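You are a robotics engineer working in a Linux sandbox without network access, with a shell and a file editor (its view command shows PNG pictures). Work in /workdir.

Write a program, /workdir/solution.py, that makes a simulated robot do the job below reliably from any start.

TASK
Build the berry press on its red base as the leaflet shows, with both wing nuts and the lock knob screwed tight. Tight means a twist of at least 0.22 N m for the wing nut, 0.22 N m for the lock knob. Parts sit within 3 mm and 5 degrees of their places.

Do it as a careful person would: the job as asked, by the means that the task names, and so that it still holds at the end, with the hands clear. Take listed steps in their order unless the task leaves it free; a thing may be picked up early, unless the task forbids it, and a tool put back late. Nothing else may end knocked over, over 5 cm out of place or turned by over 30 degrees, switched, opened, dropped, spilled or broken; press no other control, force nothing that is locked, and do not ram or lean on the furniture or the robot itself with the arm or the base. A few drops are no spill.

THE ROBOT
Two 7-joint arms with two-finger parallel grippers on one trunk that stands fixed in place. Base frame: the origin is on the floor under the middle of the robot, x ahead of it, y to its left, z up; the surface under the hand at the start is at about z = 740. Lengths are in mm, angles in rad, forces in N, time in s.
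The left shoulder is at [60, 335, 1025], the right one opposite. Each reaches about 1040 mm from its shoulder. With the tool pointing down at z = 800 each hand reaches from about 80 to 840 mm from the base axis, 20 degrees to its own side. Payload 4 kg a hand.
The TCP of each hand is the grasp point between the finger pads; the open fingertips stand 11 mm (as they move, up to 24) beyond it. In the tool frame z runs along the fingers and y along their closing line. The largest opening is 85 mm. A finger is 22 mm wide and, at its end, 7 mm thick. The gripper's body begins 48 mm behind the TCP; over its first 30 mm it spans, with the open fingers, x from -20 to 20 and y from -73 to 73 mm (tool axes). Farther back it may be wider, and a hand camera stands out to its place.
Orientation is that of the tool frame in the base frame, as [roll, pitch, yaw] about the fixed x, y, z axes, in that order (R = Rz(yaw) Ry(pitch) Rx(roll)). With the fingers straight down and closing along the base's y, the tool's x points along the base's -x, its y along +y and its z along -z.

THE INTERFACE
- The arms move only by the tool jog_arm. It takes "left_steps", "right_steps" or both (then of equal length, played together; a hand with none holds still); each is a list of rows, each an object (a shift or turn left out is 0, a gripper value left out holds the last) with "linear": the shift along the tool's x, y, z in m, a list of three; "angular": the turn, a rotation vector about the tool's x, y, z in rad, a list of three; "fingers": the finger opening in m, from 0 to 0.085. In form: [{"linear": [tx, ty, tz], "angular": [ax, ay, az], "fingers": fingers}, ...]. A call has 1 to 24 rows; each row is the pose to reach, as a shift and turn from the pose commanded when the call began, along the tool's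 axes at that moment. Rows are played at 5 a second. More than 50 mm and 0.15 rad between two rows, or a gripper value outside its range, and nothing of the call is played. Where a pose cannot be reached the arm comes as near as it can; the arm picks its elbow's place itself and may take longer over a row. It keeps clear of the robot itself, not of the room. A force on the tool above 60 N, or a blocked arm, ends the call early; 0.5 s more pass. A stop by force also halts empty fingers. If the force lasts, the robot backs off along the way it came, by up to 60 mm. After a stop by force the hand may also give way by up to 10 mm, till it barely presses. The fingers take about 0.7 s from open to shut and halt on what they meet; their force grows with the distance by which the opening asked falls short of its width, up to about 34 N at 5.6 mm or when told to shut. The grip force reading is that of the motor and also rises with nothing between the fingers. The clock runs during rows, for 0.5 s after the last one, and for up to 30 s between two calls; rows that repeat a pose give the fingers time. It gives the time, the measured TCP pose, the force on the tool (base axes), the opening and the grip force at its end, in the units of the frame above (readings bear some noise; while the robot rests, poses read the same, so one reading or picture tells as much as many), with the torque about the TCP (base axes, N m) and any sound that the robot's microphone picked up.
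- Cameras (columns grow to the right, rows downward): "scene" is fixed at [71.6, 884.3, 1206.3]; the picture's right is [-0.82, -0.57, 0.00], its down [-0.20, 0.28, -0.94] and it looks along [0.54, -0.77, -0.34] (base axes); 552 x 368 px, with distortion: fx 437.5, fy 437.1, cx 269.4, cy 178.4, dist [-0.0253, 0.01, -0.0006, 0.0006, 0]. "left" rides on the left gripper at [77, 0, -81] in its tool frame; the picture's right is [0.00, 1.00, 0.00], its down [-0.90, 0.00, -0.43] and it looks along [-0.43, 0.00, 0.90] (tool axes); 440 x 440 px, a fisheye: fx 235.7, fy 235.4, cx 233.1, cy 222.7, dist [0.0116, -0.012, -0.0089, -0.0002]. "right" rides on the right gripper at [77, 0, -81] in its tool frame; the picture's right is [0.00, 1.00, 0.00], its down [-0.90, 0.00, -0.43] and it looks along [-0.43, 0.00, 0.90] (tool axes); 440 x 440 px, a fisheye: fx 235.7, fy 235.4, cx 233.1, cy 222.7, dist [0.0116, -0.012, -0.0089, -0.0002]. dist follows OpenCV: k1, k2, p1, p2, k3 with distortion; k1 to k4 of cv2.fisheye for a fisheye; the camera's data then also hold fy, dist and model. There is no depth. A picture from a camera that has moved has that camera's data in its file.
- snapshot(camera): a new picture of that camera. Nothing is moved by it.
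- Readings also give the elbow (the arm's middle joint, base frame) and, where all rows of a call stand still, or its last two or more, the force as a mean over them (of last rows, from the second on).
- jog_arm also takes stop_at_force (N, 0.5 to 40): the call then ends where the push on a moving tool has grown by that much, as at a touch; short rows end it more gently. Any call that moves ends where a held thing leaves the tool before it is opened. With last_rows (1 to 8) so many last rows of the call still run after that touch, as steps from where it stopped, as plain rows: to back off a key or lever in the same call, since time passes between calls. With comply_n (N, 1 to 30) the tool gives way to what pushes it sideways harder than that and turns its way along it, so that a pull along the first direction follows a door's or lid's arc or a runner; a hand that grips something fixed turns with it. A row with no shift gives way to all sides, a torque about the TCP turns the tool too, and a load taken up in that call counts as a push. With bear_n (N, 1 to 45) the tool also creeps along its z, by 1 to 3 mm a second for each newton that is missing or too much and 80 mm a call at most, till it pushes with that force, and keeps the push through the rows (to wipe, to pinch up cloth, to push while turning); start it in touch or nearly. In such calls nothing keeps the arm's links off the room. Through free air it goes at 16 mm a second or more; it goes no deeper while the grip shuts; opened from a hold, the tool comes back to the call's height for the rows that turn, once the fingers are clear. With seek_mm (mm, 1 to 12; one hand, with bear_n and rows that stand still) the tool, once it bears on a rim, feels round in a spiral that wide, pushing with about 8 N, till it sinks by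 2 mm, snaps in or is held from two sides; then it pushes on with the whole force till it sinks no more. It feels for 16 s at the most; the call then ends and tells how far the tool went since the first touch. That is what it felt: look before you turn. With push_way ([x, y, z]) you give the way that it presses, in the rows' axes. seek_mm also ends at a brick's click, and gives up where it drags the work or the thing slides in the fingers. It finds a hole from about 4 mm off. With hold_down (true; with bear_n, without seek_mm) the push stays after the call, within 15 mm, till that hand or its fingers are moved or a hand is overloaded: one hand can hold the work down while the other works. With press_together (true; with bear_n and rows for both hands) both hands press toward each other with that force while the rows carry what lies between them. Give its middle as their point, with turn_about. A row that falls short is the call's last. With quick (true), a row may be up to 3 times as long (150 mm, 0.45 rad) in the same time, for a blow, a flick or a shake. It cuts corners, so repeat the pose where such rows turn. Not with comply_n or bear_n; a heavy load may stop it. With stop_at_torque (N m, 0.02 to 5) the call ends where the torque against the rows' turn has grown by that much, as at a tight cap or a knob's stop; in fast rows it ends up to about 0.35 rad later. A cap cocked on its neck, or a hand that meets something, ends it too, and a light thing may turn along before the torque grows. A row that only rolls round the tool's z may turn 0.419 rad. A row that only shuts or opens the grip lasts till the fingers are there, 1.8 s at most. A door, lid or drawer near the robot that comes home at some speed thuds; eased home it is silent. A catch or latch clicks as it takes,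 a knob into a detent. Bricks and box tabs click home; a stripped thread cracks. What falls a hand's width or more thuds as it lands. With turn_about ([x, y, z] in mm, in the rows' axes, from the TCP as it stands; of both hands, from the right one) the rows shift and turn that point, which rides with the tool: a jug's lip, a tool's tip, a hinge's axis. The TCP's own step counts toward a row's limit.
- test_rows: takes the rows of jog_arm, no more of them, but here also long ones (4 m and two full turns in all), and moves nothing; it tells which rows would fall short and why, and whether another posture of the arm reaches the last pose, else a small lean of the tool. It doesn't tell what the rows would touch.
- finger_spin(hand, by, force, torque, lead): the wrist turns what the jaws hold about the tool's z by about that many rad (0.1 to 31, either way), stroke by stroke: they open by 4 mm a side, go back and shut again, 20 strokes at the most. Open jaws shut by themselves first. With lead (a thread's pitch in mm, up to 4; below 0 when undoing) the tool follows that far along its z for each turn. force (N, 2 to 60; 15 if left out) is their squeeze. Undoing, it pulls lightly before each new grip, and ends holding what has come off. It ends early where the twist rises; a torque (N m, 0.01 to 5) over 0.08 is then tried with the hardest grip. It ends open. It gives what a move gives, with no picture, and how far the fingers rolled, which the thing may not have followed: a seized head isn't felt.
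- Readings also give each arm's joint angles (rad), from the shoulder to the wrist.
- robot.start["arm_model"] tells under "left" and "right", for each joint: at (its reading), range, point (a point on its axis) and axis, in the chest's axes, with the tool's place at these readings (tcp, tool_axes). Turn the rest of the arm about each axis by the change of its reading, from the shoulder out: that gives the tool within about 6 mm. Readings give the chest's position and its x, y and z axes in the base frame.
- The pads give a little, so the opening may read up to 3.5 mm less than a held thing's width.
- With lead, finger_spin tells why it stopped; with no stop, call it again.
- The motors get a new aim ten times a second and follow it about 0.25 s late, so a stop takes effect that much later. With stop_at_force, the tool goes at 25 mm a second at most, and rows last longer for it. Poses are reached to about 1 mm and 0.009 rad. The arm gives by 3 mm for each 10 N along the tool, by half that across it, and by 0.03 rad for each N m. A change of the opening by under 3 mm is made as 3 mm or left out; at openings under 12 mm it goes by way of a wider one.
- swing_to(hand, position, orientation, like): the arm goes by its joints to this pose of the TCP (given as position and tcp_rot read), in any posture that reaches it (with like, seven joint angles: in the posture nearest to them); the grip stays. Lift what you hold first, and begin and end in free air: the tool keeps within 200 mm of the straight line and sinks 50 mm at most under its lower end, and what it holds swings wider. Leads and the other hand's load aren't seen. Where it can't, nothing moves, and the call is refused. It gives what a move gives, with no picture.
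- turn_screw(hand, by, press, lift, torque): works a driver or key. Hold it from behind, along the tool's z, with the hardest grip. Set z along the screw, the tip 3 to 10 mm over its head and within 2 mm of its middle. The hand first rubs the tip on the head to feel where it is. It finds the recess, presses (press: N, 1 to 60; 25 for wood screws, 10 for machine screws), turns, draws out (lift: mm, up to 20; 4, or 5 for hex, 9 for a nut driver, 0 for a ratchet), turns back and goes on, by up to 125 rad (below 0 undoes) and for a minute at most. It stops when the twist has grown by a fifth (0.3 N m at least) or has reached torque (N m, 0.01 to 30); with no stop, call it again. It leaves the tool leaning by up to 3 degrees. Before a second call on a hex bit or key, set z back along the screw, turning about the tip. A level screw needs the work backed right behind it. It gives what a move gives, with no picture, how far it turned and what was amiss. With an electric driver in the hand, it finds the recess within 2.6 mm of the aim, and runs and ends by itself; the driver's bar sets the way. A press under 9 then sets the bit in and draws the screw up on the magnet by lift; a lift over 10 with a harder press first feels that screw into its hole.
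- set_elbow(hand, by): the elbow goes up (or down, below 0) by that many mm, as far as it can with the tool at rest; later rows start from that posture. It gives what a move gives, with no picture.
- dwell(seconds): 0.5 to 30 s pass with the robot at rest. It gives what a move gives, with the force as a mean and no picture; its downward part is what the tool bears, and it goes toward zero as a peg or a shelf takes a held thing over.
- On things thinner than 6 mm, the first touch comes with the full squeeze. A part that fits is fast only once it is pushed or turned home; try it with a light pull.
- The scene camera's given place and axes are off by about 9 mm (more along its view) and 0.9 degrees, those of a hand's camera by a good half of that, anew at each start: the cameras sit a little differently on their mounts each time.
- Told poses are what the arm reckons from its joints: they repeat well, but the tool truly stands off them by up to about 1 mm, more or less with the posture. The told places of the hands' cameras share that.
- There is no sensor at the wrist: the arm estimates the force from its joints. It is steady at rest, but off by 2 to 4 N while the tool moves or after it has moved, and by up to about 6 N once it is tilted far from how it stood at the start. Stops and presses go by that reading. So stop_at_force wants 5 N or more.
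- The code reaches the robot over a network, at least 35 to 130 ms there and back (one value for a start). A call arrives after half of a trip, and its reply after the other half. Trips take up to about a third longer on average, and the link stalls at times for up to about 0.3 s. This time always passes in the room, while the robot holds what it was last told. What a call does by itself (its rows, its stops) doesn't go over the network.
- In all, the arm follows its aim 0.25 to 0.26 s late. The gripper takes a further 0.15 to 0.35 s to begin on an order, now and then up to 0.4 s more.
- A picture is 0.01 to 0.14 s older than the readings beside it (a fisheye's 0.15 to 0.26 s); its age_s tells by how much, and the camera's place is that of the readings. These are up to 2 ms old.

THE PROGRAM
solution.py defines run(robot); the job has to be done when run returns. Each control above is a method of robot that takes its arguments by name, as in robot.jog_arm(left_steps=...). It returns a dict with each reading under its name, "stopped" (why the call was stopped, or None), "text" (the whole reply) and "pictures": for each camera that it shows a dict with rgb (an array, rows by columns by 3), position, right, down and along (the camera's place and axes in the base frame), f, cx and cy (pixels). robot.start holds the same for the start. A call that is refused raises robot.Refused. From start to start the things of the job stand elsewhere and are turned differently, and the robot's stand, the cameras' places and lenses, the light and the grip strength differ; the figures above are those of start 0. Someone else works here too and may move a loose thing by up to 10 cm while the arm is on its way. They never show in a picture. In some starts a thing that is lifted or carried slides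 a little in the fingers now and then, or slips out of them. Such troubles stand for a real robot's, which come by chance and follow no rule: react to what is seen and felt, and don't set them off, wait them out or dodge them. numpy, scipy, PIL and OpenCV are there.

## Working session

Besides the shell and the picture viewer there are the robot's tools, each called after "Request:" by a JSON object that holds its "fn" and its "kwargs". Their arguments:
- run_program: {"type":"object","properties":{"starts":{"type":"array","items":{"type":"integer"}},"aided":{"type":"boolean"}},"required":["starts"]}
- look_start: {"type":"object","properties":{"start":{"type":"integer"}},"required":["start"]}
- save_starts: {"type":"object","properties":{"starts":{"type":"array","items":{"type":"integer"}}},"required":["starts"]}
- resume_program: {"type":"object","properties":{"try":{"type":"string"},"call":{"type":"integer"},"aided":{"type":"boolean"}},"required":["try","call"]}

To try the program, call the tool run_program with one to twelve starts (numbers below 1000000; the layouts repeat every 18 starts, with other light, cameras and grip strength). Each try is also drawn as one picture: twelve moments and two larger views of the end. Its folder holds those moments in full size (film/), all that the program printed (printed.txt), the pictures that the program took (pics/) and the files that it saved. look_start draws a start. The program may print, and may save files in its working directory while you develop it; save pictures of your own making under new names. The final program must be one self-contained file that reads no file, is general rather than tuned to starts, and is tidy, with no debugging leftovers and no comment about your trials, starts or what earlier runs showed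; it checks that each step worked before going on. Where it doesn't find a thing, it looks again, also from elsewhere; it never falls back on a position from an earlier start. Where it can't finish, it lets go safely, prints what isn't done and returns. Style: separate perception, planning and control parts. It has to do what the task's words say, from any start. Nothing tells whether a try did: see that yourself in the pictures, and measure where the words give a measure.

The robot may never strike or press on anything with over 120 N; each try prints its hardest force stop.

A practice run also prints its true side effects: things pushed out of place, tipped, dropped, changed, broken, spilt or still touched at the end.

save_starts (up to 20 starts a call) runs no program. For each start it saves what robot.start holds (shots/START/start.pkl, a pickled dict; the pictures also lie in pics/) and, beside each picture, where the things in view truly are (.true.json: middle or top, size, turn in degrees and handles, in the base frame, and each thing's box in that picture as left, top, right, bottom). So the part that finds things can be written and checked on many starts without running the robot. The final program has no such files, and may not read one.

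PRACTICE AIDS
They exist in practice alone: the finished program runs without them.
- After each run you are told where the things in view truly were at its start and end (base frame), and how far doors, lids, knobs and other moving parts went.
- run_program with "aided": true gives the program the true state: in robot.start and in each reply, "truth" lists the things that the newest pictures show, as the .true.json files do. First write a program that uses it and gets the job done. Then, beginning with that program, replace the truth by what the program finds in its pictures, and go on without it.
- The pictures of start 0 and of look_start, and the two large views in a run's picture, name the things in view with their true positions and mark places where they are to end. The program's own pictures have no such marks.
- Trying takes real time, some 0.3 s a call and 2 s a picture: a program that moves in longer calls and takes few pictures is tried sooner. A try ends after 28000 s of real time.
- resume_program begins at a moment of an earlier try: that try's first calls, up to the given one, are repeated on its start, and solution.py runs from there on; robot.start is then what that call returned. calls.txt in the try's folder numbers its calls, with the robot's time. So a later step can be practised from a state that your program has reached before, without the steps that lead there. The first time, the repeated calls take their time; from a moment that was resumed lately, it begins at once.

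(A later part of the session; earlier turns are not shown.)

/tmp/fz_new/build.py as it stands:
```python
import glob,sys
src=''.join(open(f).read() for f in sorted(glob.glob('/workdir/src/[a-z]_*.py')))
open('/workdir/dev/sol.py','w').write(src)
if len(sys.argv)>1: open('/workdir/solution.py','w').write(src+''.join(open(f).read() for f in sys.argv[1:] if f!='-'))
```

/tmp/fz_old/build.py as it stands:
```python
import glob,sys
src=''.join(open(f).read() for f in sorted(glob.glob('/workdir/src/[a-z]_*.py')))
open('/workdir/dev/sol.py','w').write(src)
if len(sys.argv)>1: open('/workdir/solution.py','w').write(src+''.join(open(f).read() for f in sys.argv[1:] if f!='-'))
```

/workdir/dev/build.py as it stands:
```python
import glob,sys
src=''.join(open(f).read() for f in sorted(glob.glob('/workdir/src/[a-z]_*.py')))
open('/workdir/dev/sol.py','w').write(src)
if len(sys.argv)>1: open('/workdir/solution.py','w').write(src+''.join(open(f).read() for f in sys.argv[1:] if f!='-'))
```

Request:
{"fn": "run_program", "kwargs": {"starts": [4061,4062,4063,4064,4065,4066,4067,4068,4069,4070,4071,4072]}}

```text
start 4061: the program ran to its end; ended at 1818 s after 1074 calls; force stops 0; side effects: none; picture: runs/029_start4061/film.png
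truly, at the start (base frame, mm): berry press base middle [675.0, -90.0, 849.0], turned -86.0 degrees; oak stave middle [615.0, 244.0, 746.0], turned -4.0 degrees; oak stave middle [620.0, 88.0, 746.0], turned -11.0 degrees; oak stave middle [859.0, 317.0, 746.0], turned 148.0 degrees; oak stave middle [579.0, 333.0, 746.0], turned -165.0 degrees; oak stave middle [477.0, 346.0, 746.0], turned -176.0 degrees; oak stave middle [472.0, 280.0, 746.0], turned 12.0 degrees; oak stave middle [786.0, 231.0, 768.0], turned 0.0 degrees; oak stave middle [657.0, 319.0, 752.0], turned -135.0 degrees; basket hoop middle [498.0, 161.0, 751.0], turned -5.0 degrees; sieve sleeve middle [789.0, -339.0, 802.0], turned -52.0 degrees; wooden plunger middle [556.0, -562.0, 804.0], turned -131.0 degrees; press crossbar middle [414.0, -413.0, 789.0], turned -93.0 degrees; press handle middle [531.0, -123.0, 749.0], turned 89.0 degrees; wing nut middle [400.0, -152.0, 749.0], turned -98.0 degrees; wing nut middle [635.0, -264.0, 749.0], turned 6.0 degrees
truly, at the end (base frame, mm): berry press base middle [675.0, -90.0, 849.0], turned -87.0 degrees; oak stave middle [649.0, -132.0, 837.0], turned 48.0 degrees; oak stave middle [644.0, -51.0, 837.0], turned -42.0 degrees; oak stave middle [683.0, -32.0, 837.0], turned -87.0 degrees; oak stave middle [630.0, -92.0, 837.0], turned -176.0 degrees; basket hoop middle [686.0, -90.0, 886.0], turned 28.0 degrees; sieve sleeve middle [686.0, -90.0, 842.0], turned -29.0 degrees; wooden plunger middle [685.0, -89.0, 844.0], turned -82.0 degrees; press crossbar middle [686.0, -88.0, 963.0], turned 93.0 degrees; press handle middle [687.0, -88.0, 993.0], turned 93.0 degrees; wing nut middle [680.0, 17.0, 958.0], turned 71.0 degrees; wing nut middle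 [693.0, -195.0, 958.0], turned 109.0 degrees; lock knob middle [686.0, -88.0, 1017.0], turned 10.0 degrees
stave needs another grasp | stave is not where it was | turns 6.2 | turns 6.1 | turns 6.6 | 1818s

start 4062: the program ran to its end; ended at 1764 s after 1078 calls; force stops 0; side effects: none; picture: runs/029_start4062/film.png
truly, at the start (base frame, mm): berry press base middle [705.0, 143.0, 849.0], turned 178.0 degrees; oak stave middle [526.0, 615.0, 746.0], turned 11.0 degrees; oak stave middle [491.0, 237.0, 746.0], turned 77.0 degrees; oak stave middle [638.0, 535.0, 746.0], turned -21.0 degrees; oak stave middle [672.0, 496.0, 752.0], turned -82.0 degrees; oak stave middle [849.0, 502.0, 746.0], turned 113.0 degrees; oak stave middle [712.0, 212.0, 746.0], turned 24.0 degrees; oak stave middle [780.0, 483.0, 751.0], turned -136.0 degrees; oak stave middle [819.0, 377.0, 751.0], turned 180.0 degrees; basket hoop middle [500.0, 375.0, 751.0], turned -85.0 degrees; sieve sleeve middle [496.0, 89.0, 802.0], turned 124.0 degrees; wooden plunger middle [765.0, -68.0, 804.0], turned -156.0 degrees; press crossbar middle [524.0, -295.0, 789.0], turned -95.0 degrees; press handle middle [594.0, -64.0, 749.0], turned -88.0 degrees; wing nut middle [587.0, -352.0, 749.0], turned 34.0 degrees; wing nut middle [517.0, -43.0, 749.0], turned 65.0 degrees
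truly, at the end (base frame, mm): berry press base middle [705.0, 143.0, 849.0], turned 178.0 degrees; oak stave middle [662.0, 93.0, 837.0], turned 43.0 degrees; oak stave middle [665.0, 173.0, 837.0], turned -47.0 degrees; oak stave middle [702.0, 74.0, 837.0], turned -92.0 degrees; oak stave middle [746.0, 170.0, 837.0], turned -137.0 degrees; oak stave middle [761.0, 129.0, 837.0], turned -2.0 degrees; oak stave middle [743.0, 90.0, 837.0], turned 132.0 degrees; oak stave middle [647.0, 134.0, 837.0], turned 178.0 degrees; oak stave middle [707.0, 188.0, 837.0], turned -92.0 degrees; basket hoop middle [704.0, 131.0, 886.0], turned -87.0 degrees; sieve sleeve middle [704.0, 131.0, 842.0], turned 113.0 degrees; wooden plunger middle [704.0, 131.0, 844.0], turned -140.0 degrees; press crossbar middle [704.0, 131.0, 963.0], turned -3.0 degrees; press handle middle [704.0, 131.0, 993.0], turned -2.0 degrees; wing nut middle [598.0, 136.0, 958.0], turned 130.0 degrees; wing nut middle [810.0, 127.0, 958.0], turned -7.0 degrees
turns 6.2 | turns 6.2 | turns 7.2 | 1764s

start 4063: the program ran to its end; ended at 1750 s after 1025 calls; force stops 0; side effects: none; picture: runs/029_start4063/film.png
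truly, at the start (base frame, mm): berry press base middle [613.0, -30.0, 849.0], turned -90.0 degrees; oak stave middle [483.0, 439.0, 746.0], turned -105.0 degrees; oak stave middle [752.0, 14.0, 746.0], turned -157.0 degrees; oak stave middle [688.0, 132.0, 746.0], turned 177.0 degrees; oak stave middle [806.0, 124.0, 746.0], turned -58.0 degrees; oak stave middle [501.0, 391.0, 746.0], turned -176.0 degrees; oak stave middle [664.0, 456.0, 746.0], turned -140.0 degrees; oak stave middle [441.0, 318.0, 746.0], turned -12.0 degrees; oak stave middle [414.0, 237.0, 746.0], turned -153.0 degrees; basket hoop middle [533.0, 188.0, 751.0], turned -93.0 degrees; sieve sleeve middle [700.0, -302.0, 802.0], turned -142.0 degrees; wooden plunger middle [768.0, -458.0, 804.0], turned -84.0 degrees; press crossbar middle [442.0, -103.0, 789.0], turned -97.0 degrees; press handle middle [767.0, -138.0, 749.0], turned 83.0 degrees; wing nut middle [610.0, -477.0, 749.0], turned -161.0 degrees; wing nut middle [542.0, -195.0, 749.0], turned -92.0 degrees
truly, at the end (base frame, mm): berry press base middle [613.0, -30.0, 849.0], turned -90.0 degrees; oak stave middle [665.0, 10.0, 837.0], turned -135.0 degrees; oak stave middle [625.0, 27.0, 837.0], turned -90.0 degrees; oak stave middle [584.0, -71.0, 837.0], turned 45.0 degrees; oak stave middle [665.0, -70.0, 837.0], turned 135.0 degrees; oak stave middle [585.0, 10.0, 837.0], turned -45.0 degrees; oak stave middle [568.0, -30.0, 837.0], turned 0.0 degrees; oak stave middle [625.0, -87.0, 837.0], turned 90.0 degrees; basket hoop middle [625.0, -30.0, 886.0], turned -168.0 degrees; sieve sleeve middle [625.0, -31.0, 842.0], turned -159.0 degrees; wooden plunger middle [626.0, -30.0, 844.0], turned -49.0 degrees; press crossbar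 middle [626.0, -31.0, 963.0], turned 90.0 degrees; press handle middle [625.0, -30.0, 993.0], turned 90.0 degrees; wing nut middle [625.0, 76.0, 958.0], turned 66.0 degrees; wing nut middle [625.0, -136.0, 958.0], turned 46.0 degrees; lock knob middle [626.0, -31.0, 1017.0], turned -7.0 degrees
turns 6.2 | turns 6.2 | turns 6.6 | 1750s

start 4064: the program ran to its end; ended at 2280 s after 1239 calls; force stops 0; side effects: none; picture: runs/029_start4064/film.png
truly, at the start (base frame, mm): berry press base middle [627.0, -90.0, 849.0], turned -89.0 degrees; oak stave middle [464.0, 443.0, 746.0], turned -12.0 degrees; oak stave middle [586.0, 381.0, 746.0], turned -151.0 degrees; oak stave middle [718.0, 322.0, 746.0], turned -165.0 degrees; oak stave middle [473.0, -59.0, 746.0], turned 80.0 degrees; oak stave middle [816.0, 148.0, 746.0], turned 169.0 degrees; oak stave middle [556.0, 83.0, 746.0], turned 90.0 degrees; oak stave middle [840.0, 294.0, 746.0], turned -47.0 degrees; oak stave middle [671.0, 67.0, 746.0], turned 123.0 degrees; basket hoop middle [529.0, 199.0, 751.0], turned 172.0 degrees; sieve sleeve middle [713.0, -286.0, 802.0], turned -17.0 degrees; wooden plunger middle [782.0, -432.0, 804.0], turned 33.0 degrees; press crossbar middle [384.0, -271.0, 755.0], turned 93.0 degrees; press handle middle [663.0, -566.0, 749.0], turned 22.0 degrees; wing nut middle [786.0, -96.0, 749.0], turned -71.0 degrees; wing nut middle [659.0, -397.0, 749.0], turned -175.0 degrees
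truly, at the end (base frame, mm): berry press base middle [627.0, -90.0, 849.0], turned -89.0 degrees; oak stave middle [582.0, -90.0, 837.0], turned 1.0 degrees; oak stave middle [679.0, -49.0, 837.0], turned -134.0 degrees; oak stave middle [599.0, -130.0, 837.0], turned -134.0 degrees; oak stave middle [598.0, -50.0, 837.0], turned -45.0 degrees; oak stave middle [638.0, -33.0, 837.0], turned 91.0 degrees; basket hoop middle [638.0, -89.0, 886.0], turned 143.0 degrees; sieve sleeve middle [638.0, -90.0, 842.0], turned -39.0 degrees; wooden plunger middle [639.0, -91.0, 844.0], turned 69.0 degrees; press crossbar middle [639.0, -89.0, 963.0], turned -89.0 degrees; press handle middle [640.0, -90.0, 993.0], turned 90.0 degrees; wing nut middle [640.0, -196.0, 958.0], turned 110.0 degrees; wing nut middle [638.0, 16.0, 958.0], turned 67.0 degrees; lock knob middle [639.0, -89.0, 1017.0], turned -128.0 degrees
SLIP | grasp of stave failed | something is in way at hoop | turns 6.2 | turns 6.1 | turns 6.6 | 2280s

start 4065: the program ran to its end; ended at 2039 s after 1157 calls; force stops 0; side effects: none; picture: runs/029_start4065/film.png
truly, at the start (base frame, mm): berry press base middle [614.0, 20.0, 849.0], turned -90.0 degrees; oak stave middle [711.0, 462.0, 746.0], turned 139.0 degrees; oak stave middle [804.0, 191.0, 746.0], turned -74.0 degrees; oak stave middle [556.0, 41.0, 746.0], turned -15.0 degrees; oak stave middle [647.0, 165.0, 746.0], turned 113.0 degrees; oak stave middle [496.0, 378.0, 746.0], turned 14.0 degrees; oak stave middle [603.0, 420.0, 746.0], turned 30.0 degrees; oak stave middle [419.0, 138.0, 746.0], turned 172.0 degrees; oak stave middle [729.0, 182.0, 797.0], turned -163.0 degrees; basket hoop middle [520.0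, 270.0, 751.0], turned -90.0 degrees; sieve sleeve middle [893.0, -284.0, 802.0], turned -77.0 degrees; wooden plunger middle [703.0, -441.0, 804.0], turned 69.0 degrees; press crossbar middle [495.0, -387.0, 794.0], turned -76.0 degrees; press handle middle [714.0, -206.0, 749.0], turned 127.0 degrees; wing nut middle [777.0, 68.0, 749.0], turned 49.0 degrees; wing nut middle [627.0, -315.0, 749.0], turned -54.0 degrees
truly, at the end (base frame, mm): berry press base middle [613.0, 20.0, 849.0], turned -90.0 degrees; oak stave middle [585.0, 60.0, 837.0], turned -45.0 degrees; oak stave middle [568.0, 20.0, 837.0], turned 180.0 degrees; oak stave middle [682.0, 20.0, 837.0], turned 0.0 degrees; oak stave middle [584.0, -20.0, 837.0], turned 45.0 degrees; oak stave middle [625.0, -37.0, 837.0], turned 90.0 degrees; oak stave middle [625.0, 77.0, 837.0], turned -90.0 degrees; oak stave middle [665.0, -21.0, 837.0], turned -46.0 degrees; oak stave middle [665.0, 60.0, 837.0], turned -135.0 degrees; basket hoop middle [625.0, 19.0, 886.0], turned -75.0 degrees; sieve sleeve middle [625.0, 20.0, 842.0], turned -71.0 degrees; wooden plunger middle [624.0, 22.0, 844.0], turned 112.0 degrees; press crossbar middle [625.0, 20.0, 963.0], turned 90.0 degrees; press handle middle [625.0, 21.0, 993.0], turned -90.0 degrees; wing nut middle [625.0, -86.0, 958.0], turned 90.0 degrees; wing nut middle [625.0, 126.0, 958.0], turned 86.0 degrees
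grasp of stave failed | grasp of stave failed | halted on way (None) | turns 6.2 | turns 6.1 | turns 6.9 | 2039s

start 4066: the program ran to its end; ended at 1848 s after 1080 calls; force stops 0; side effects: none; picture: runs/029_start4066/film.png
truly, at the start (base frame, mm): berry press base middle [482.0, 465.0, 849.0], turned -104.0 degrees; oak stave middle [550.0, 803.0, 746.0], turned -166.0 degrees; oak stave middle [465.0, 924.0, 746.0], turned -24.0 degrees; oak stave middle [547.0, 644.0, 746.0], turned 96.0 degrees; oak stave middle [324.0, 933.0, 746.0], turned 99.0 degrees; oak stave middle [207.0, 831.0, 746.0], turned 143.0 degrees; oak stave middle [223.0, 517.0, 746.0], turned -173.0 degrees; oak stave middle [312.0, 609.0, 746.0], turned -103.0 degrees; oak stave middle [610.0, 661.0, 746.0], turned 146.0 degrees; basket hoop middle [110.0, 730.0, 751.0], turned 136.0 degrees; sieve sleeve middle [741.0, 384.0, 802.0], turned -30.0 degrees; wooden plunger middle [949.0, 391.0, 804.0], turned -65.0 degrees; press crossbar middle [654.0, 196.0, 792.0], turned 142.0 degrees; press handle middle [694.0, 286.0, 749.0], turned -61.0 degrees; wing nut middle [865.0, 129.0, 749.0], turned 147.0 degrees; wing nut middle [815.0, 218.0, 749.0], turned 64.0 degrees
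truly, at the end (base frame, mm): berry press base middle [482.0, 465.0, 849.0], turned -104.0 degrees; oak stave middle [445.0, 433.0, 837.0], turned 31.0 degrees; oak stave middle [542.0, 492.0, 837.0], turned -149.0 degrees; oak stave middle [464.0, 511.0, 837.0], turned -59.0 degrees; oak stave middle [523.0, 414.0, 837.0], turned 121.0 degrees; oak stave middle [507.0, 518.0, 837.0], turned 76.0 degrees; oak stave middle [549.0, 449.0, 837.0], turned -14.0 degrees; oak stave middle [439.0, 476.0, 837.0], turned -14.0 degrees; oak stave middle [480.0, 407.0, 837.0], turned -104.0 degrees; basket hoop middle [494.0, 462.0, 886.0], turned -13.0 degrees; sieve sleeve middle [493.0, 462.0, 842.0], turned 131.0 degrees; wooden plunger middle [495.0, 462.0, 844.0], turned -110.0 degrees; press crossbar middle [494.0, 463.0, 963.0], turned 76.0 degrees; press handle middle [494.0, 462.0, 993.0], turned 76.0 degrees; wing nut middle [468.0, 360.0, 958.0], turned 158.0 degrees; wing nut middle [519.0, 565.0, 958.0], turned 54.0 degrees
wing nut needs another grasp | turns 6.2 | turns 6.2 | turns 6.9 | 1848s

start 4067: the program ran to its end; ended at 1791 s after 1018 calls; force stops 0; side effects: none; picture: runs/029_start4067/film.png
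truly, at the start (base frame, mm): berry press base middle [528.0, -10.0, 849.0], turned -88.0 degrees; oak stave middle [809.0, 150.0, 746.0], turned 69.0 degrees; oak stave middle [699.0, 14.0, 746.0], turned -73.0 degrees; oak stave middle [499.0, 437.0, 746.0], turned 107.0 degrees; oak stave middle [847.0, 374.0, 746.0], turned 80.0 degrees; oak stave middle [689.0, 18.0, 758.0], turned -82.0 degrees; oak stave middle [676.0, 137.0, 746.0], turned -145.0 degrees; oak stave middle [567.0, 338.0, 746.0], turned -110.0 degrees; oak stave middle [648.0, 373.0, 753.0], turned -94.0 degrees; basket hoop middle [501.0, 213.0, 751.0], turned -95.0 degrees; sieve sleeve middle [755.0, -196.0, 802.0], turned 30.0 degrees; wooden plunger middle [775.0, -469.0, 804.0], turned 22.0 degrees; press crossbar middle [521.0, -314.0, 789.0], turned 13.0 degrees; press handle middle [799.0, 4.0, 749.0], turned -100.0 degrees; wing nut middle [750.0, -372.0, 749.0], turned 99.0 degrees; wing nut middle [542.0, -551.0, 749.0], turned 90.0 degrees
truly, at the end (base frame, mm): berry press base middle [528.0, -10.0, 849.0], turned -88.0 degrees; oak stave middle [498.0, 29.0, 837.0], turned -43.0 degrees; oak stave middle [578.0, 32.0, 837.0], turned -133.0 degrees; oak stave middle [541.0, -67.0, 837.0], turned 92.0 degrees; oak stave middle [483.0, -12.0, 837.0], turned 2.0 degrees; oak stave middle [596.0, -8.0, 837.0], turned 2.0 degrees; oak stave middle [537.0, 47.0, 837.0], turned -88.0 degrees; oak stave middle [581.0, -48.0, 837.0], turned 137.0 degrees; oak stave middle [500.0, -51.0, 837.0], turned 47.0 degrees; basket hoop middle [540.0, -9.0, 886.0], turned -93.0 degrees; sieve sleeve middle [539.0, -11.0, 842.0], turned 78.0 degrees; wooden plunger middle [539.0, -10.0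, 844.0], turned 72.0 degrees; press crossbar middle [540.0, -11.0, 963.0], turned 92.0 degrees; press handle middle [539.0, -11.0, 993.0], turned -89.0 degrees; wing nut middle [543.0, -116.0, 958.0], turned 130.0 degrees; wing nut middle [535.0, 96.0, 958.0], turned 90.0 degrees
something is in way at stave | no free route | no free route | no free route | turns 6.2 | turns 6.2 | turns 6.6 | 1791s

start 4068: the program ran to its end; ended at 1743 s after 1027 calls; force stops 0; side effects: none; picture: runs/029_start4068/film.png
truly, at the start (base frame, mm): berry press base middle [619.0, 12.0, 849.0], turned -88.0 degrees; oak stave middle [621.0, 186.0, 746.0], turned 109.0 degrees; oak stave middle [579.0, 440.0, 746.0], turned 46.0 degrees; oak stave middle [458.0, 90.0, 746.0], turned -40.0 degrees; oak stave middle [780.0, 59.0, 746.0], turned 141.0 degrees; oak stave middle [660.0, 478.0, 797.0], turned -85.0 degrees; oak stave middle [728.0, 406.0, 751.0], turned -90.0 degrees; oak stave middle [823.0, 217.0, 746.0], turned 47.0 degrees; oak stave middle [888.0, 409.0, 746.0], turned -43.0 degrees; basket hoop middle [514.0, 274.0, 751.0], turned -76.0 degrees; sieve sleeve middle [767.0, -182.0, 802.0], turned 173.0 degrees; wooden plunger middle [833.0, -309.0, 804.0], turned -80.0 degrees; press crossbar middle [516.0, -371.0, 789.0], turned 71.0 degrees; press handle middle [628.0, -238.0, 749.0], turned -82.0 degrees; wing nut middle [725.0, -383.0, 749.0], turned 160.0 degrees; wing nut middle [755.0, -456.0, 749.0], turned 52.0 degrees
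truly, at the end (base frame, mm): berry press base middle [619.0, 12.0, 849.0], turned -88.0 degrees; oak stave middle [687.0, 13.0, 837.0], turned -178.0 degrees; oak stave middle [591.0, -29.0, 837.0], turned 47.0 degrees; oak stave middle [573.0, 10.0, 837.0], turned 2.0 degrees; oak stave middle [669.0, 53.0, 837.0], turned 47.0 degrees; oak stave middle [632.0, -45.0, 837.0], turned -88.0 degrees; oak stave middle [628.0, 69.0, 837.0], turned -88.0 degrees; oak stave middle [672.0, -27.0, 837.0], turned 137.0 degrees; oak stave middle [589.0, 51.0, 837.0], turned -43.0 degrees; basket hoop middle [630.0, 12.0, 886.0], turned 42.0 degrees; sieve sleeve middle [630.0, 11.0, 842.0], turned -166.0 degrees; wooden plunger middle [632.0, 12.0, 844.0], turned -57.0 degrees; press crossbar middle [629.0, 12.0, 963.0], turned -88.0 degrees; press handle middle [629.0, 12.0, 993.0], turned -88.0 degrees; wing nut middle [627.0, 118.0, 958.0], turned 92.0 degrees; wing nut middle [633.0, -94.0, 958.0], turned 44.0 degrees
grasp of stave failed | SLIP | turns 6.2 | turns 6.2 | turns 6.6 | 1743s

start 4069: the program ran to its end; ended at 1718 s after 967 calls; force stops 0; side effects: none; picture: runs/029_start4069/film.png
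truly, at the start (base frame, mm): berry press base middle [628.0, 1.0, 849.0], turned 0.0 degrees; oak stave middle [430.0, 110.0, 746.0], turned -19.0 degrees; oak stave middle [592.0, 162.0, 746.0], turned 98.0 degrees; oak stave middle [466.0, 455.0, 746.0], turned -45.0 degrees; oak stave middle [558.0, 229.0, 769.0], turned 179.0 degrees; oak stave middle [785.0, 186.0, 746.0], turned 125.0 degrees; oak stave middle [775.0, 441.0, 746.0], turned -149.0 degrees; oak stave middle [623.0, 539.0, 746.0], turned 49.0 degrees; oak stave middle [593.0, 418.0, 746.0], turned 85.0 degrees; basket hoop middle [527.0, 283.0, 751.0], turned -91.0 degrees; sieve sleeve middle [751.0, -161.0, 802.0], turned 92.0 degrees; wooden plunger middle [839.0, -323.0, 804.0], turned 46.0 degrees; press crossbar middle [470.0, -217.0, 797.0], turned -89.0 degrees; press handle middle [604.0, -235.0, 749.0], turned -62.0 degrees; wing nut middle [727.0, -352.0, 749.0], turned -25.0 degrees; wing nut middle [589.0, -379.0, 749.0], turned 122.0 degrees
truly, at the end (base frame, mm): berry press base middle [628.0, 1.0, 849.0], turned 0.0 degrees; oak stave middle [571.0, 13.0, 837.0], turned 0.0 degrees; oak stave middle [668.0, 54.0, 837.0], turned 45.0 degrees; oak stave middle [587.0, -27.0, 837.0], turned 45.0 degrees; oak stave middle [628.0, -44.0, 837.0], turned -90.0 degrees; oak stave middle [668.0, -27.0, 837.0], turned -45.0 degrees; oak stave middle [627.0, 70.0, 837.0], turned -90.0 degrees; oak stave middle [587.0, 53.0, 837.0], turned -45.0 degrees; oak stave middle [685.0, 13.0, 837.0], turned -180.0 degrees; basket hoop middle [627.0, 13.0, 886.0], turned 90.0 degrees; sieve sleeve middle [628.0, 13.0, 842.0], turned 125.0 degrees; wooden plunger middle [627.0, 14.0,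 844.0], turned 77.0 degrees; press crossbar middle [627.0, 13.0, 963.0], turned -180.0 degrees; press handle middle [627.0, 13.0, 993.0], turned -179.0 degrees; wing nut middle [522.0, 12.0, 958.0], turned 153.0 degrees; wing nut middle [734.0, 14.0, 958.0], turned 145.0 degrees
turns 6.2 | turns 6.2 | turns 6.6 | 1718s

start 4070: the program ran to its end; ended at 1720 s after 990 calls; force stops 0; side effects: none; picture: runs/029_start4070/film.png
truly, at the start (base frame, mm): berry press base middle [614.0, 20.0, 849.0], turned -90.0 degrees; oak stave middle [419.0, 325.0, 746.0], turned -33.0 degrees; oak stave middle [489.0, 454.0, 746.0], turned -27.0 degrees; oak stave middle [406.0, 127.0, 746.0], turned -1.0 degrees; oak stave middle [592.0, 420.0, 746.0], turned 47.0 degrees; oak stave middle [831.0, 389.0, 746.0], turned 163.0 degrees; oak stave middle [625.0, 568.0, 746.0], turned 92.0 degrees; oak stave middle [475.0, 144.0, 746.0], turned -107.0 degrees; oak stave middle [493.0, 374.0, 746.0], turned -66.0 degrees; basket hoop middle [520.0, 270.0, 751.0], turned -90.0 degrees; sieve sleeve middle [783.0, -80.0, 802.0], turned 93.0 degrees; wooden plunger middle [763.0, -339.0, 804.0], turned 49.0 degrees; press crossbar middle [452.0, -395.0, 797.0], turned 92.0 degrees; press handle middle [620.0, -199.0, 749.0], turned -83.0 degrees; wing nut middle [613.0, -329.0, 749.0], turned 34.0 degrees; wing nut middle [541.0, -339.0, 749.0], turned -148.0 degrees
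truly, at the end (base frame, mm): berry press base middle [613.0, 20.0, 849.0], turned -90.0 degrees; oak stave middle [585.0, 60.0, 837.0], turned -45.0 degrees; oak stave middle [625.0, -37.0, 837.0], turned 89.0 degrees; oak stave middle [625.0, 77.0, 837.0], turned -90.0 degrees; oak stave middle [665.0, 60.0, 837.0], turned 45.0 degrees; oak stave middle [665.0, -21.0, 837.0], turned 135.0 degrees; oak stave middle [585.0, -20.0, 837.0], turned -135.0 degrees; oak stave middle [682.0, 20.0, 837.0], turned 0.0 degrees; oak stave middle [568.0, 20.0, 837.0], turned 0.0 degrees; basket hoop middle [624.0, 20.0, 886.0], turned 60.0 degrees; sieve sleeve middle [625.0, 20.0, 842.0], turned 107.0 degrees; wooden plunger middle [624.0, 21.0, 844.0], turned 83.0 degrees; press crossbar middle [625.0, 20.0, 963.0], turned -90.0 degrees; press handle middle [625.0, 20.0, 993.0], turned -90.0 degrees; wing nut middle [625.0, 126.0, 958.0], turned 90.0 degrees; wing nut middle [625.0, -86.0, 958.0], turned 129.0 degrees
turns 6.2 | turns 6.2 | turns 6.3 | 1720s

start 4071: the program ran to its end; ended at 2027 s after 1147 calls; force stops 0; side effects: none; picture: runs/029_start4071/film.png
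truly, at the start (base frame, mm): berry press base middle [613.0, -30.0, 849.0], turned -90.0 degrees; oak stave middle [604.0, 462.0, 746.0], turned 118.0 degrees; oak stave middle [490.0, 353.0, 746.0], turned 74.0 degrees; oak stave middle [439.0, 43.0, 746.0], turned 108.0 degrees; oak stave middle [850.0, 302.0, 746.0], turned 160.0 degrees; oak stave middle [754.0, 46.0, 746.0], turned -139.0 degrees; oak stave middle [659.0, 135.0, 751.0], turned 90.0 degrees; oak stave middle [740.0, -47.0, 746.0], turned -126.0 degrees; oak stave middle [487.0, -27.0, 746.0], turned 141.0 degrees; basket hoop middle [507.0, 198.0, 751.0], turned 90.0 degrees; sieve sleeve middle [869.0, -280.0, 802.0], turned -156.0 degrees; wooden plunger middle [720.0, -406.0, 804.0], turned -106.0 degrees; press crossbar middle [493.0, -312.0, 799.0], turned -88.0 degrees; press handle middle [582.0, -241.0, 749.0], turned -90.0 degrees; wing nut middle [700.0, -237.0, 749.0], turned -33.0 degrees; wing nut middle [640.0, -314.0, 749.0], turned -31.0 degrees
truly, at the end (base frame, mm): berry press base middle [614.0, -30.0, 849.0], turned -90.0 degrees; oak stave middle [585.0, -71.0, 837.0], turned 45.0 degrees; oak stave middle [625.0, 26.0, 837.0], turned -90.0 degrees; oak stave middle [665.0, 10.0, 837.0], turned -135.0 degrees; oak stave middle [625.0, -87.0, 837.0], turned 90.0 degrees; oak stave middle [585.0, 10.0, 837.0], turned -45.0 degrees; oak stave middle [568.0, -30.0, 837.0], turned 0.0 degrees; basket hoop middle [625.0, -29.0, 886.0], turned -90.0 degrees; sieve sleeve middle [625.0, -30.0, 842.0], turned -155.0 degrees; wooden plunger middle [625.0, -30.0, 844.0], turned -77.0 degrees; press crossbar middle [625.0, -29.0, 963.0], turned 90.0 degrees; press handle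 middle [625.0, -30.0, 993.0], turned -90.0 degrees; wing nut middle [625.0, 76.0, 958.0], turned 109.0 degrees; wing nut middle [625.0, -136.0, 958.0], turned 45.0 degrees; lock knob middle [625.0, -29.0, 1017.0], turned -24.0 degrees
stave did not come up | halted on way (None) | wing nut has slipped out | turns 6.2 | SLIP | turns 6.2 | turns 6.6 | 2027s

start 4072: the program ran to its end; ended at 2046 s after 1182 calls; force stops 0; side effects: none; picture: runs/029_start4072/film.png
truly, at the start (base frame, mm): berry press base middle [659.0, -104.0, 849.0], turned -95.0 degrees; oak stave middle [656.0, 322.0, 746.0], turned 141.0 degrees; oak stave middle [439.0, 24.0, 746.0], turned -56.0 degrees; oak stave middle [488.0, 403.0, 746.0], turned -138.0 degrees; oak stave middle [755.0, 41.0, 746.0], turned -72.0 degrees; oak stave middle [584.0, 389.0, 746.0], turned -10.0 degrees; oak stave middle [832.0, 199.0, 746.0], turned 83.0 degrees; oak stave middle [771.0, 362.0, 746.0], turned -108.0 degrees; oak stave middle [696.0, 76.0, 746.0], turned 97.0 degrees; basket hoop middle [502.0, 182.0, 751.0], turned -89.0 degrees; sieve sleeve middle [643.0, -334.0, 802.0], turned 100.0 degrees; wooden plunger middle [558.0, -484.0, 804.0], turned -84.0 degrees; press crossbar middle [449.0, -269.0, 792.0], turned -80.0 degrees; press handle middle [554.0, -585.0, 749.0], turned -169.0 degrees; wing nut middle [546.0, -355.0, 749.0], turned -61.0 degrees; wing nut middle [781.0, -359.0, 749.0], turned -83.0 degrees
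truly, at the end (base frame, mm): berry press base middle [659.0, -104.0, 849.0], turned -95.0 degrees; oak stave middle [634.0, -62.0, 837.0], turned -50.0 degrees; oak stave middle [614.0, -100.0, 837.0], turned -5.0 degrees; oak stave middle [707.0, -149.0, 837.0], turned 130.0 degrees; oak stave middle [666.0, -162.0, 837.0], turned 85.0 degrees; oak stave middle [627.0, -142.0, 837.0], turned 40.0 degrees; oak stave middle [676.0, -49.0, 837.0], turned -95.0 degrees; oak stave middle [714.0, -69.0, 837.0], turned 40.0 degrees; oak stave middle [727.0, -111.0, 837.0], turned 175.0 degrees; basket hoop middle [670.0, -106.0, 886.0], turned -94.0 degrees; sieve sleeve middle [670.0, -106.0, 842.0], turned 14.0 degrees; wooden plunger middle [671.0, -105.0, 844.0], turned -42.0 degrees; press crossbar middle [670.0, -104.0, 963.0], turned 85.0 degrees; press handle middle [670.0, -105.0, 993.0], turned 85.0 degrees; wing nut middle [680.0, 0.0, 958.0], turned -164.0 degrees; wing nut middle [661.0, -211.0, 958.0], turned 118.0 degrees
grasp of wing nut failed | turns 6.2 | SLIP | turns 6.2 | turns 6.6 | 2046s
```

```bash
cd /workdir; ls runs | tail -14; for s in 4065 4067 4071; do echo == $s; grep -n -B3 -A3 "MISHAP" runs/029_start$s/log.txt | cut -c1-190 | head -60; done
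```

```text
028_start4050
028_start4055
029_start4061
029_start4062
029_start4063
029_start4064
029_start4065
029_start4066
029_start4067
029_start4068
029_start4069
029_start4070
029_start4071
029_start4072
== 4065
22-[115 190s] STATE stave cpu 35
23-[115 190s] FETCH stave at [706.7 457.6 757.5] left tilt 52 w 36 cost 2.2 direct True moves 2 [0. 0. 3.]
24-[120 201s]  confirm moved 3.8 turn 0.7 no truth
25:[125 209s] MISHAP the grasp of the stave failed
26-[127 211s] SEARCH NEAR [702.9 456.7 757.5]
27-[136 223s]  missing {'stave': 1}
28-[136 223s] FETCH stave at [496.9 378.  746. ] left tilt 20 w 36 cost 2.7 direct True moves 2 [0. 0. 3.]
29-[140 237s]  confirm moved 0.5 turn 0.0 no truth
30:[145 245s] MISHAP the grasp of the stave failed
31-[147 247s] SEARCH NEAR [496.5 377.6 746. ]
32-[156 259s]  missing {'stave': 1}
33-[156 259s] FETCH stave at [419.6 138.  746. ] left tilt 38 w 36 cost 2.2 direct True moves 2 [0. 0. 3.]
--
99-[461 756s]  confirm moved 0.7 turn 0.1 no truth
100-[471 772s]  in hand support 0.79 shown 0.80 moved [-1.6 -0.  -0.9] turn [ 0.  -0.3  0.6] no truth
101-[471 772s] SET DOWN
102:[473 778s] MISHAP halted on the way (None)
103-[474 780s] SET DOWN
104-[479 790s]  in hand support 0.68 shown 0.81 moved [-0.1  0.1  0.4] turn [ 0.  0. -0.] no truth
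105-[481 793s]  release at [ 596.1 -205.3  799.1] tool tilt 70 F [0.1, 0.3, 4.9]
== 4067
12-[84 152s] STATE stave cpu 27
13-[84 152s] FETCH stave at [698.7  13.6 746. ] left tilt 10 w 36 cost -0.2 direct True moves 2 [0. 0. 3.]
14-[89 162s]  confirm moved 0.5 turn 0.3 no truth
15:[92 167s] MISHAP something is in the way at the stave
16-[93 168s] SEARCH NEAR [699.2  13.6 746. ]
17-[107 197s]  missing {}
18-[107 197s] HEMMED stave [643.3 -17.6 746. ]
19-[107 197s] FETCH stave at [643.3 -17.6 746. ] right tilt 0 w 36 cost 1.6 direct None moves 6 [35.  0.  3.]
20-[107 197s] TO THE OPEN right [ 0.4  0.8  0.6  1.5 -1.2  1.3 -2. ]
21:[108 201s] MISHAP no free route
22-[108 201s] HEMMED stave [643.3 -17.6 746. ]
23-[108 201s] FETCH stave at [643.3 -17.6 746. ] right tilt 0 w 36 cost 4.6 direct None moves 6 [35.  0.  3.]
24-[108 201s] TO THE OPEN right [ 0.8  0.2  1.   1.5 -0.2  1.5 -2.5]
25:[109 204s] MISHAP no free route
26-[109 204s] HEMMED stave [643.3 -17.6 746. ]
27-[109 204s] FETCH stave at [643.3 -17.6 746. ] right tilt 0 w 36 cost 7.6 direct None moves 6 [35.  0.  3.]
28-[109 204s] TO THE OPEN right [ 0.8  0.2  1.   1.5 -0.2  1.5 -2.5]
29:[110 206s] MISHAP no free route
30-[110 206s] HEMMED stave [643.3 -17.6 746. ]
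31-[110 206s] SHOVE stave at [643.3 -17.6 746. ] left tilt 34 slide [ 76.4 -76.4   0. ] to [702.2 -56.  746. ]
32-[115 223s]  confirm moved 0.7 turn 0.2 no truth
== 4071
61-[257 458s] STATE stave cpu 79
62-[257 458s] FETCH stave at [ 467.9 -530.5  797.5] right tilt 10 w 36 cost -0.1 direct True moves 2 [0. 0. 3.]
63-[263 473s]  confirm moved 3.8 turn 4.2 no truth
64:[271 484s] MISHAP the stave did not come up
65-[272 486s] SEARCH NEAR [ 470.6 -532.8  862. ]
66-[281 497s]  missing {}
67-[281 497s] FETCH stave at [ 471.3 -533.4  797.5] right tilt 10 w 36 cost -0.7 direct True moves 2 [0. 0. 3.]
--
88-[365 642s]  confirm moved 1.3 turn 0.0 no truth
89-[375 654s]  in hand support 0.67 shown 0.90 moved [-2.1  0.8  0.9] turn [ 0.1 -0.4 -0.1] no truth
90-[375 654s] SET DOWN
91:[377 663s] MISHAP halted on the way (None)
92-[378 664s] SET DOWN
93-[382 668s]  in hand support 0.50 shown 0.90 moved [-0.  -0.1  0.6] turn [-0.  0.  0.] no truth
94-[384 672s]  release at [ 593.7 -381.4  797.7] tool tilt 70 F [-5.2, -0.6, 2.7]
--
168-[650 1053s] STATE crossbar cpu 126
169-[650 1053s] FETCH wing nut at [ 699.3 -237.7  749.2] right tilt 0 w 43.6 cost 3.1 direct True moves 2 [0. 0. 3.]
170-[655 1066s]  confirm moved 2.1 turn 0.0 no truth
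171:[665 1078s] MISHAP the wing nut has slipped out
172-[667 1081s] SEARCH NEAR [ 699.1 -235.7  812.3]
173-[676 1094s]  missing {}
174-[676 1094s] FETCH wing nut at [ 639.7 -314.3  749.2] right tilt 0 w 43.6 cost 3.5 direct True moves 2 [0. 0. 3.]
--
190-[805 1353s] FETCH wing nut at [ 675.4 -277.9  749.3] right tilt 0 w 42.0 cost 4.5 direct True moves 2 [0. 0. 3.]
191-[810 1363s]  confirm moved 1.0 turn 1.5 no truth
192-[821 1376s]  in hand support 0.70 shown 0.99 moved [ 1.6  0.5 -0.2] turn [0.4 0.2 0.2] no truth
193:[822 1379s] MISHAP halted on the way (stopped (right hand): the held thing left the tool; the commanded pose is now the measured one)
194-[823 1380s] SEARCH NEAR [ 702.2 -277.9  916.6]
195-[833 1396s]  missing {}
196-[833 1396s] FETCH wing nut at [ 658.3 -200.3  752.3] right tilt 24 w 43.6 cost -1.6 direct True moves 2 [0. 0. 3.]
```

View /workdir/runs/029_start4072/film.png

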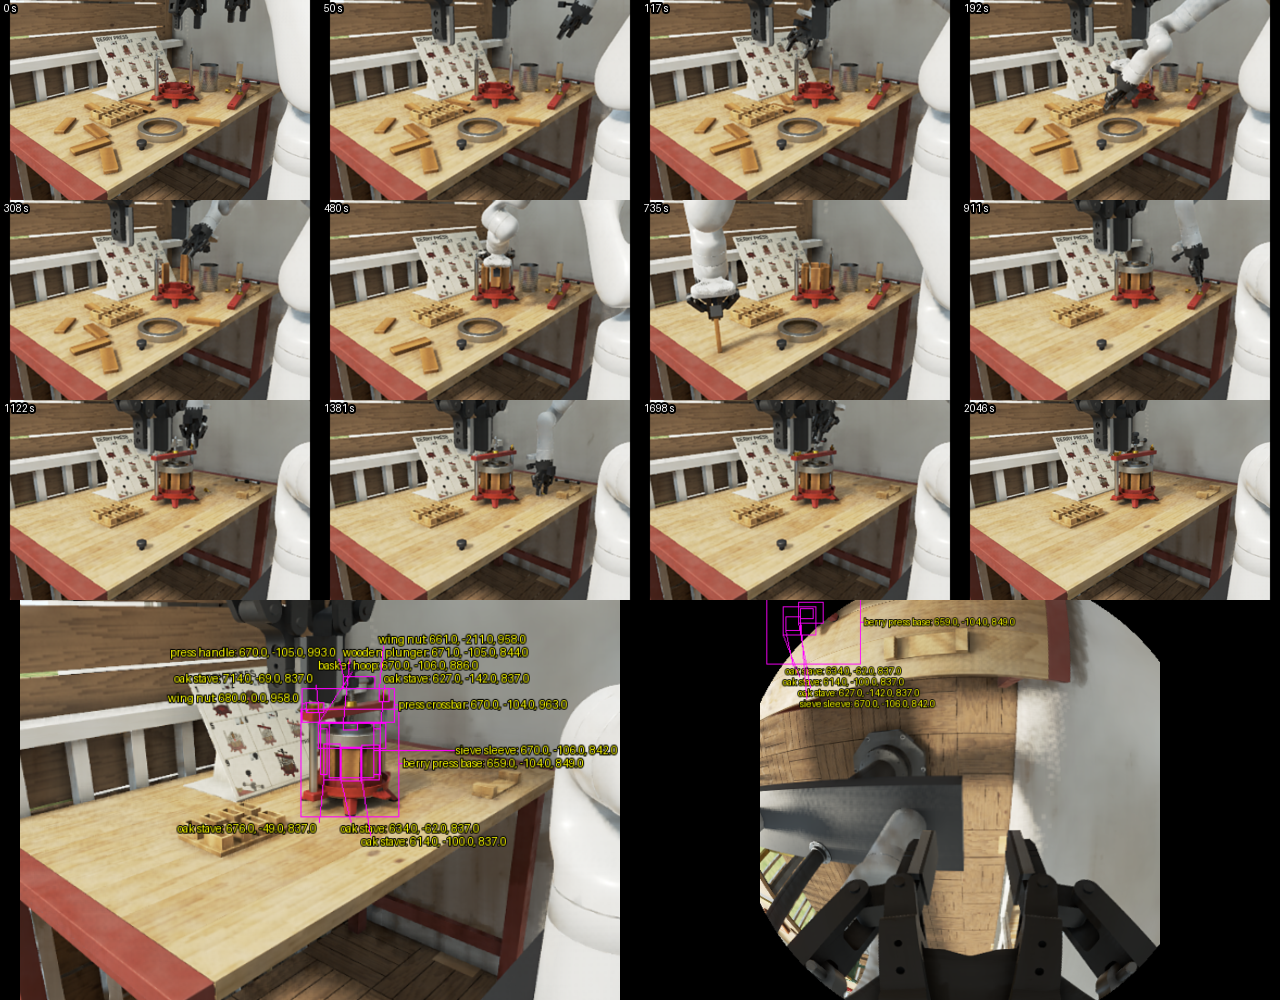

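```bash
cd /workdir; python3 dev/build.py -; cmp solution.py dev/solution_v11.py && echo same; wc solution.py; md5sum solution.py; grep -nE "open\(|pickle|print\(|import |truth|aided|imread|imwrite|np\.load|np\.save|sleep" solution.py; echo ---; grep -niE "\btrial|\bstarts\b|earlier|debug|layout|TODO|practice" solution.py; echo ---; sed -n 1,60p solution.py
```

```text
same
  2679  17883 143567 solution.py
7f8b2c9ea60954ae265d7c4ffcf7e054  solution.py
6:import collections
7:import copy
8:import functools
9:import itertools
11:import cv2
12:import numpy as np
13:from scipy import ndimage
14:from scipy.spatial import ConvexHull
15:from scipy.spatial.transform import Rotation, Slerp
1849:    def way_to_the_open(self, arm, width):
2050:        path = self.room.way_to_the_open(arm, width) if route is None else None
2678:        print(f'Stopped: {reason}. Not done:', ', '.join(f'{job.wanting(kind)} x {kind.name}' for kind in PARTS if job.wanting(kind)))
---
143:            starts = np.cumsum([0] + [len(f) for f in faces[:-1]])
144:            self._planes = np.vstack(faces).astype(np.float32), starts
151:        planes, starts = self.planes
154:        for solid, faces in zip(self.solids, np.split(planes, starts[1:])):
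167:        planes, starts = self.planes
173:        return (np.maximum.reduceat(enter, starts) < np.minimum.reduceat(leave, starts)).any(0)
1669:        earlier = [kind for kind in (STAVE, HOOP, CROSSBAR) if kind is STAVE or PARTS.index(kind) < PARTS.index(thing.kind)]
1671:        later.things += [Thing(kind, seat) for kind in earlier for seat in seats_of(kind, base)]
---
"""Builds the berry press: staves, hoop, sleeve, plunger, crossbar, wing nuts, handle and lock knob.

The parts are found by fitting their models to the hand cameras' pictures. Grasps and routes are planned
against a model of the room, and each step is checked by sight or by feel before the next one begins.
"""
import collections
import copy
import functools
import itertools

import cv2
import numpy as np
from scipy import ndimage
from scipy.spatial import ConvexHull
from scipy.spatial.transform import Rotation, Slerp

# ======================================================================================
# Geometry: poses are 4x4 matrices in mm, shapes are unions of convex solids
# ======================================================================================

X, Y, Z = np.eye(3)
inverse = np.linalg.inv


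def unit(v):
    v = np.asarray(v, float)
    return v / (np.linalg.norm(v, axis=-1, keepdims=True) + 1e-12)


def norm(v):
    return np.linalg.norm(v, axis=-1)


def heading(angle):
    return np.array([np.cos(angle), np.sin(angle), 0.0])


def pose(at=(0, 0, 0), turn=(0, 0, 0)):
    """Pose from a place and a rotation vector or matrix."""
    T = np.eye(4)
    T[:3, :3] = turn if np.ndim(turn) == 2 else Rotation.from_rotvec(turn).as_matrix()
    T[:3, 3] = at
    return T


def aimed(at, z, x):
    """Pose with the given z axis and its x axis as near to `x` as can be."""
    z = unit(z)
    x = unit(x - z * np.dot(x, z))
    return pose(at, np.column_stack([x, np.cross(z, x), z]))


def carry(T, points):
    """Points taken to the outer frame by a pose, or by each of a stack of poses."""
    return np.asarray(points) @ T[..., :3, :3].swapaxes(-1, -2) + (T[:3, 3] if T.ndim == 2 else T[..., None, :3, 3])


def shifted(T, by):
    T = T.copy()
    T[..., :3, 3] += by
```

```bash
cd /workdir; grep -nE "#" solution.py | grep -v "# =====" | cut -c1-170; python3 -m pyflakes solution.py 2>&1 | head
```

```text
18:# Geometry: poses are 4x4 matrices in mm, shapes are unions of convex solids
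245:# Models: the parts of the press, the things around it and the gripper (mm)
253:NUT_ROLL, NUT_PITCH = 0.36, 0.58  # how far a nut on its side rolls till one wing meets the table, or tips till both do
442:# Perception: cameras, edge fits of the models, and the search for things on the table
448:# Outline of the open gripper as its own camera sees it: ends of straight pieces, tool frame.
1103:# Planning: arm postures, grasps, free room, and routes
1319:        # A bar that lies on its side is taken by its square with the pads' corners, so that it can swing down past the collar.
1905:# Control: the arms, their travel through the room, and looking around
2174:# Control: taking parts up, putting them in, and screwing them tight
2369:        if seat.clear > seat.entry + HOVER:  # a stave shows best before it sinks between the others
2380:        for _ in range(2):  # the handle sinks twice: over the stud, then over the square
2543:# The job
python3.13: No module named pyflakes
```

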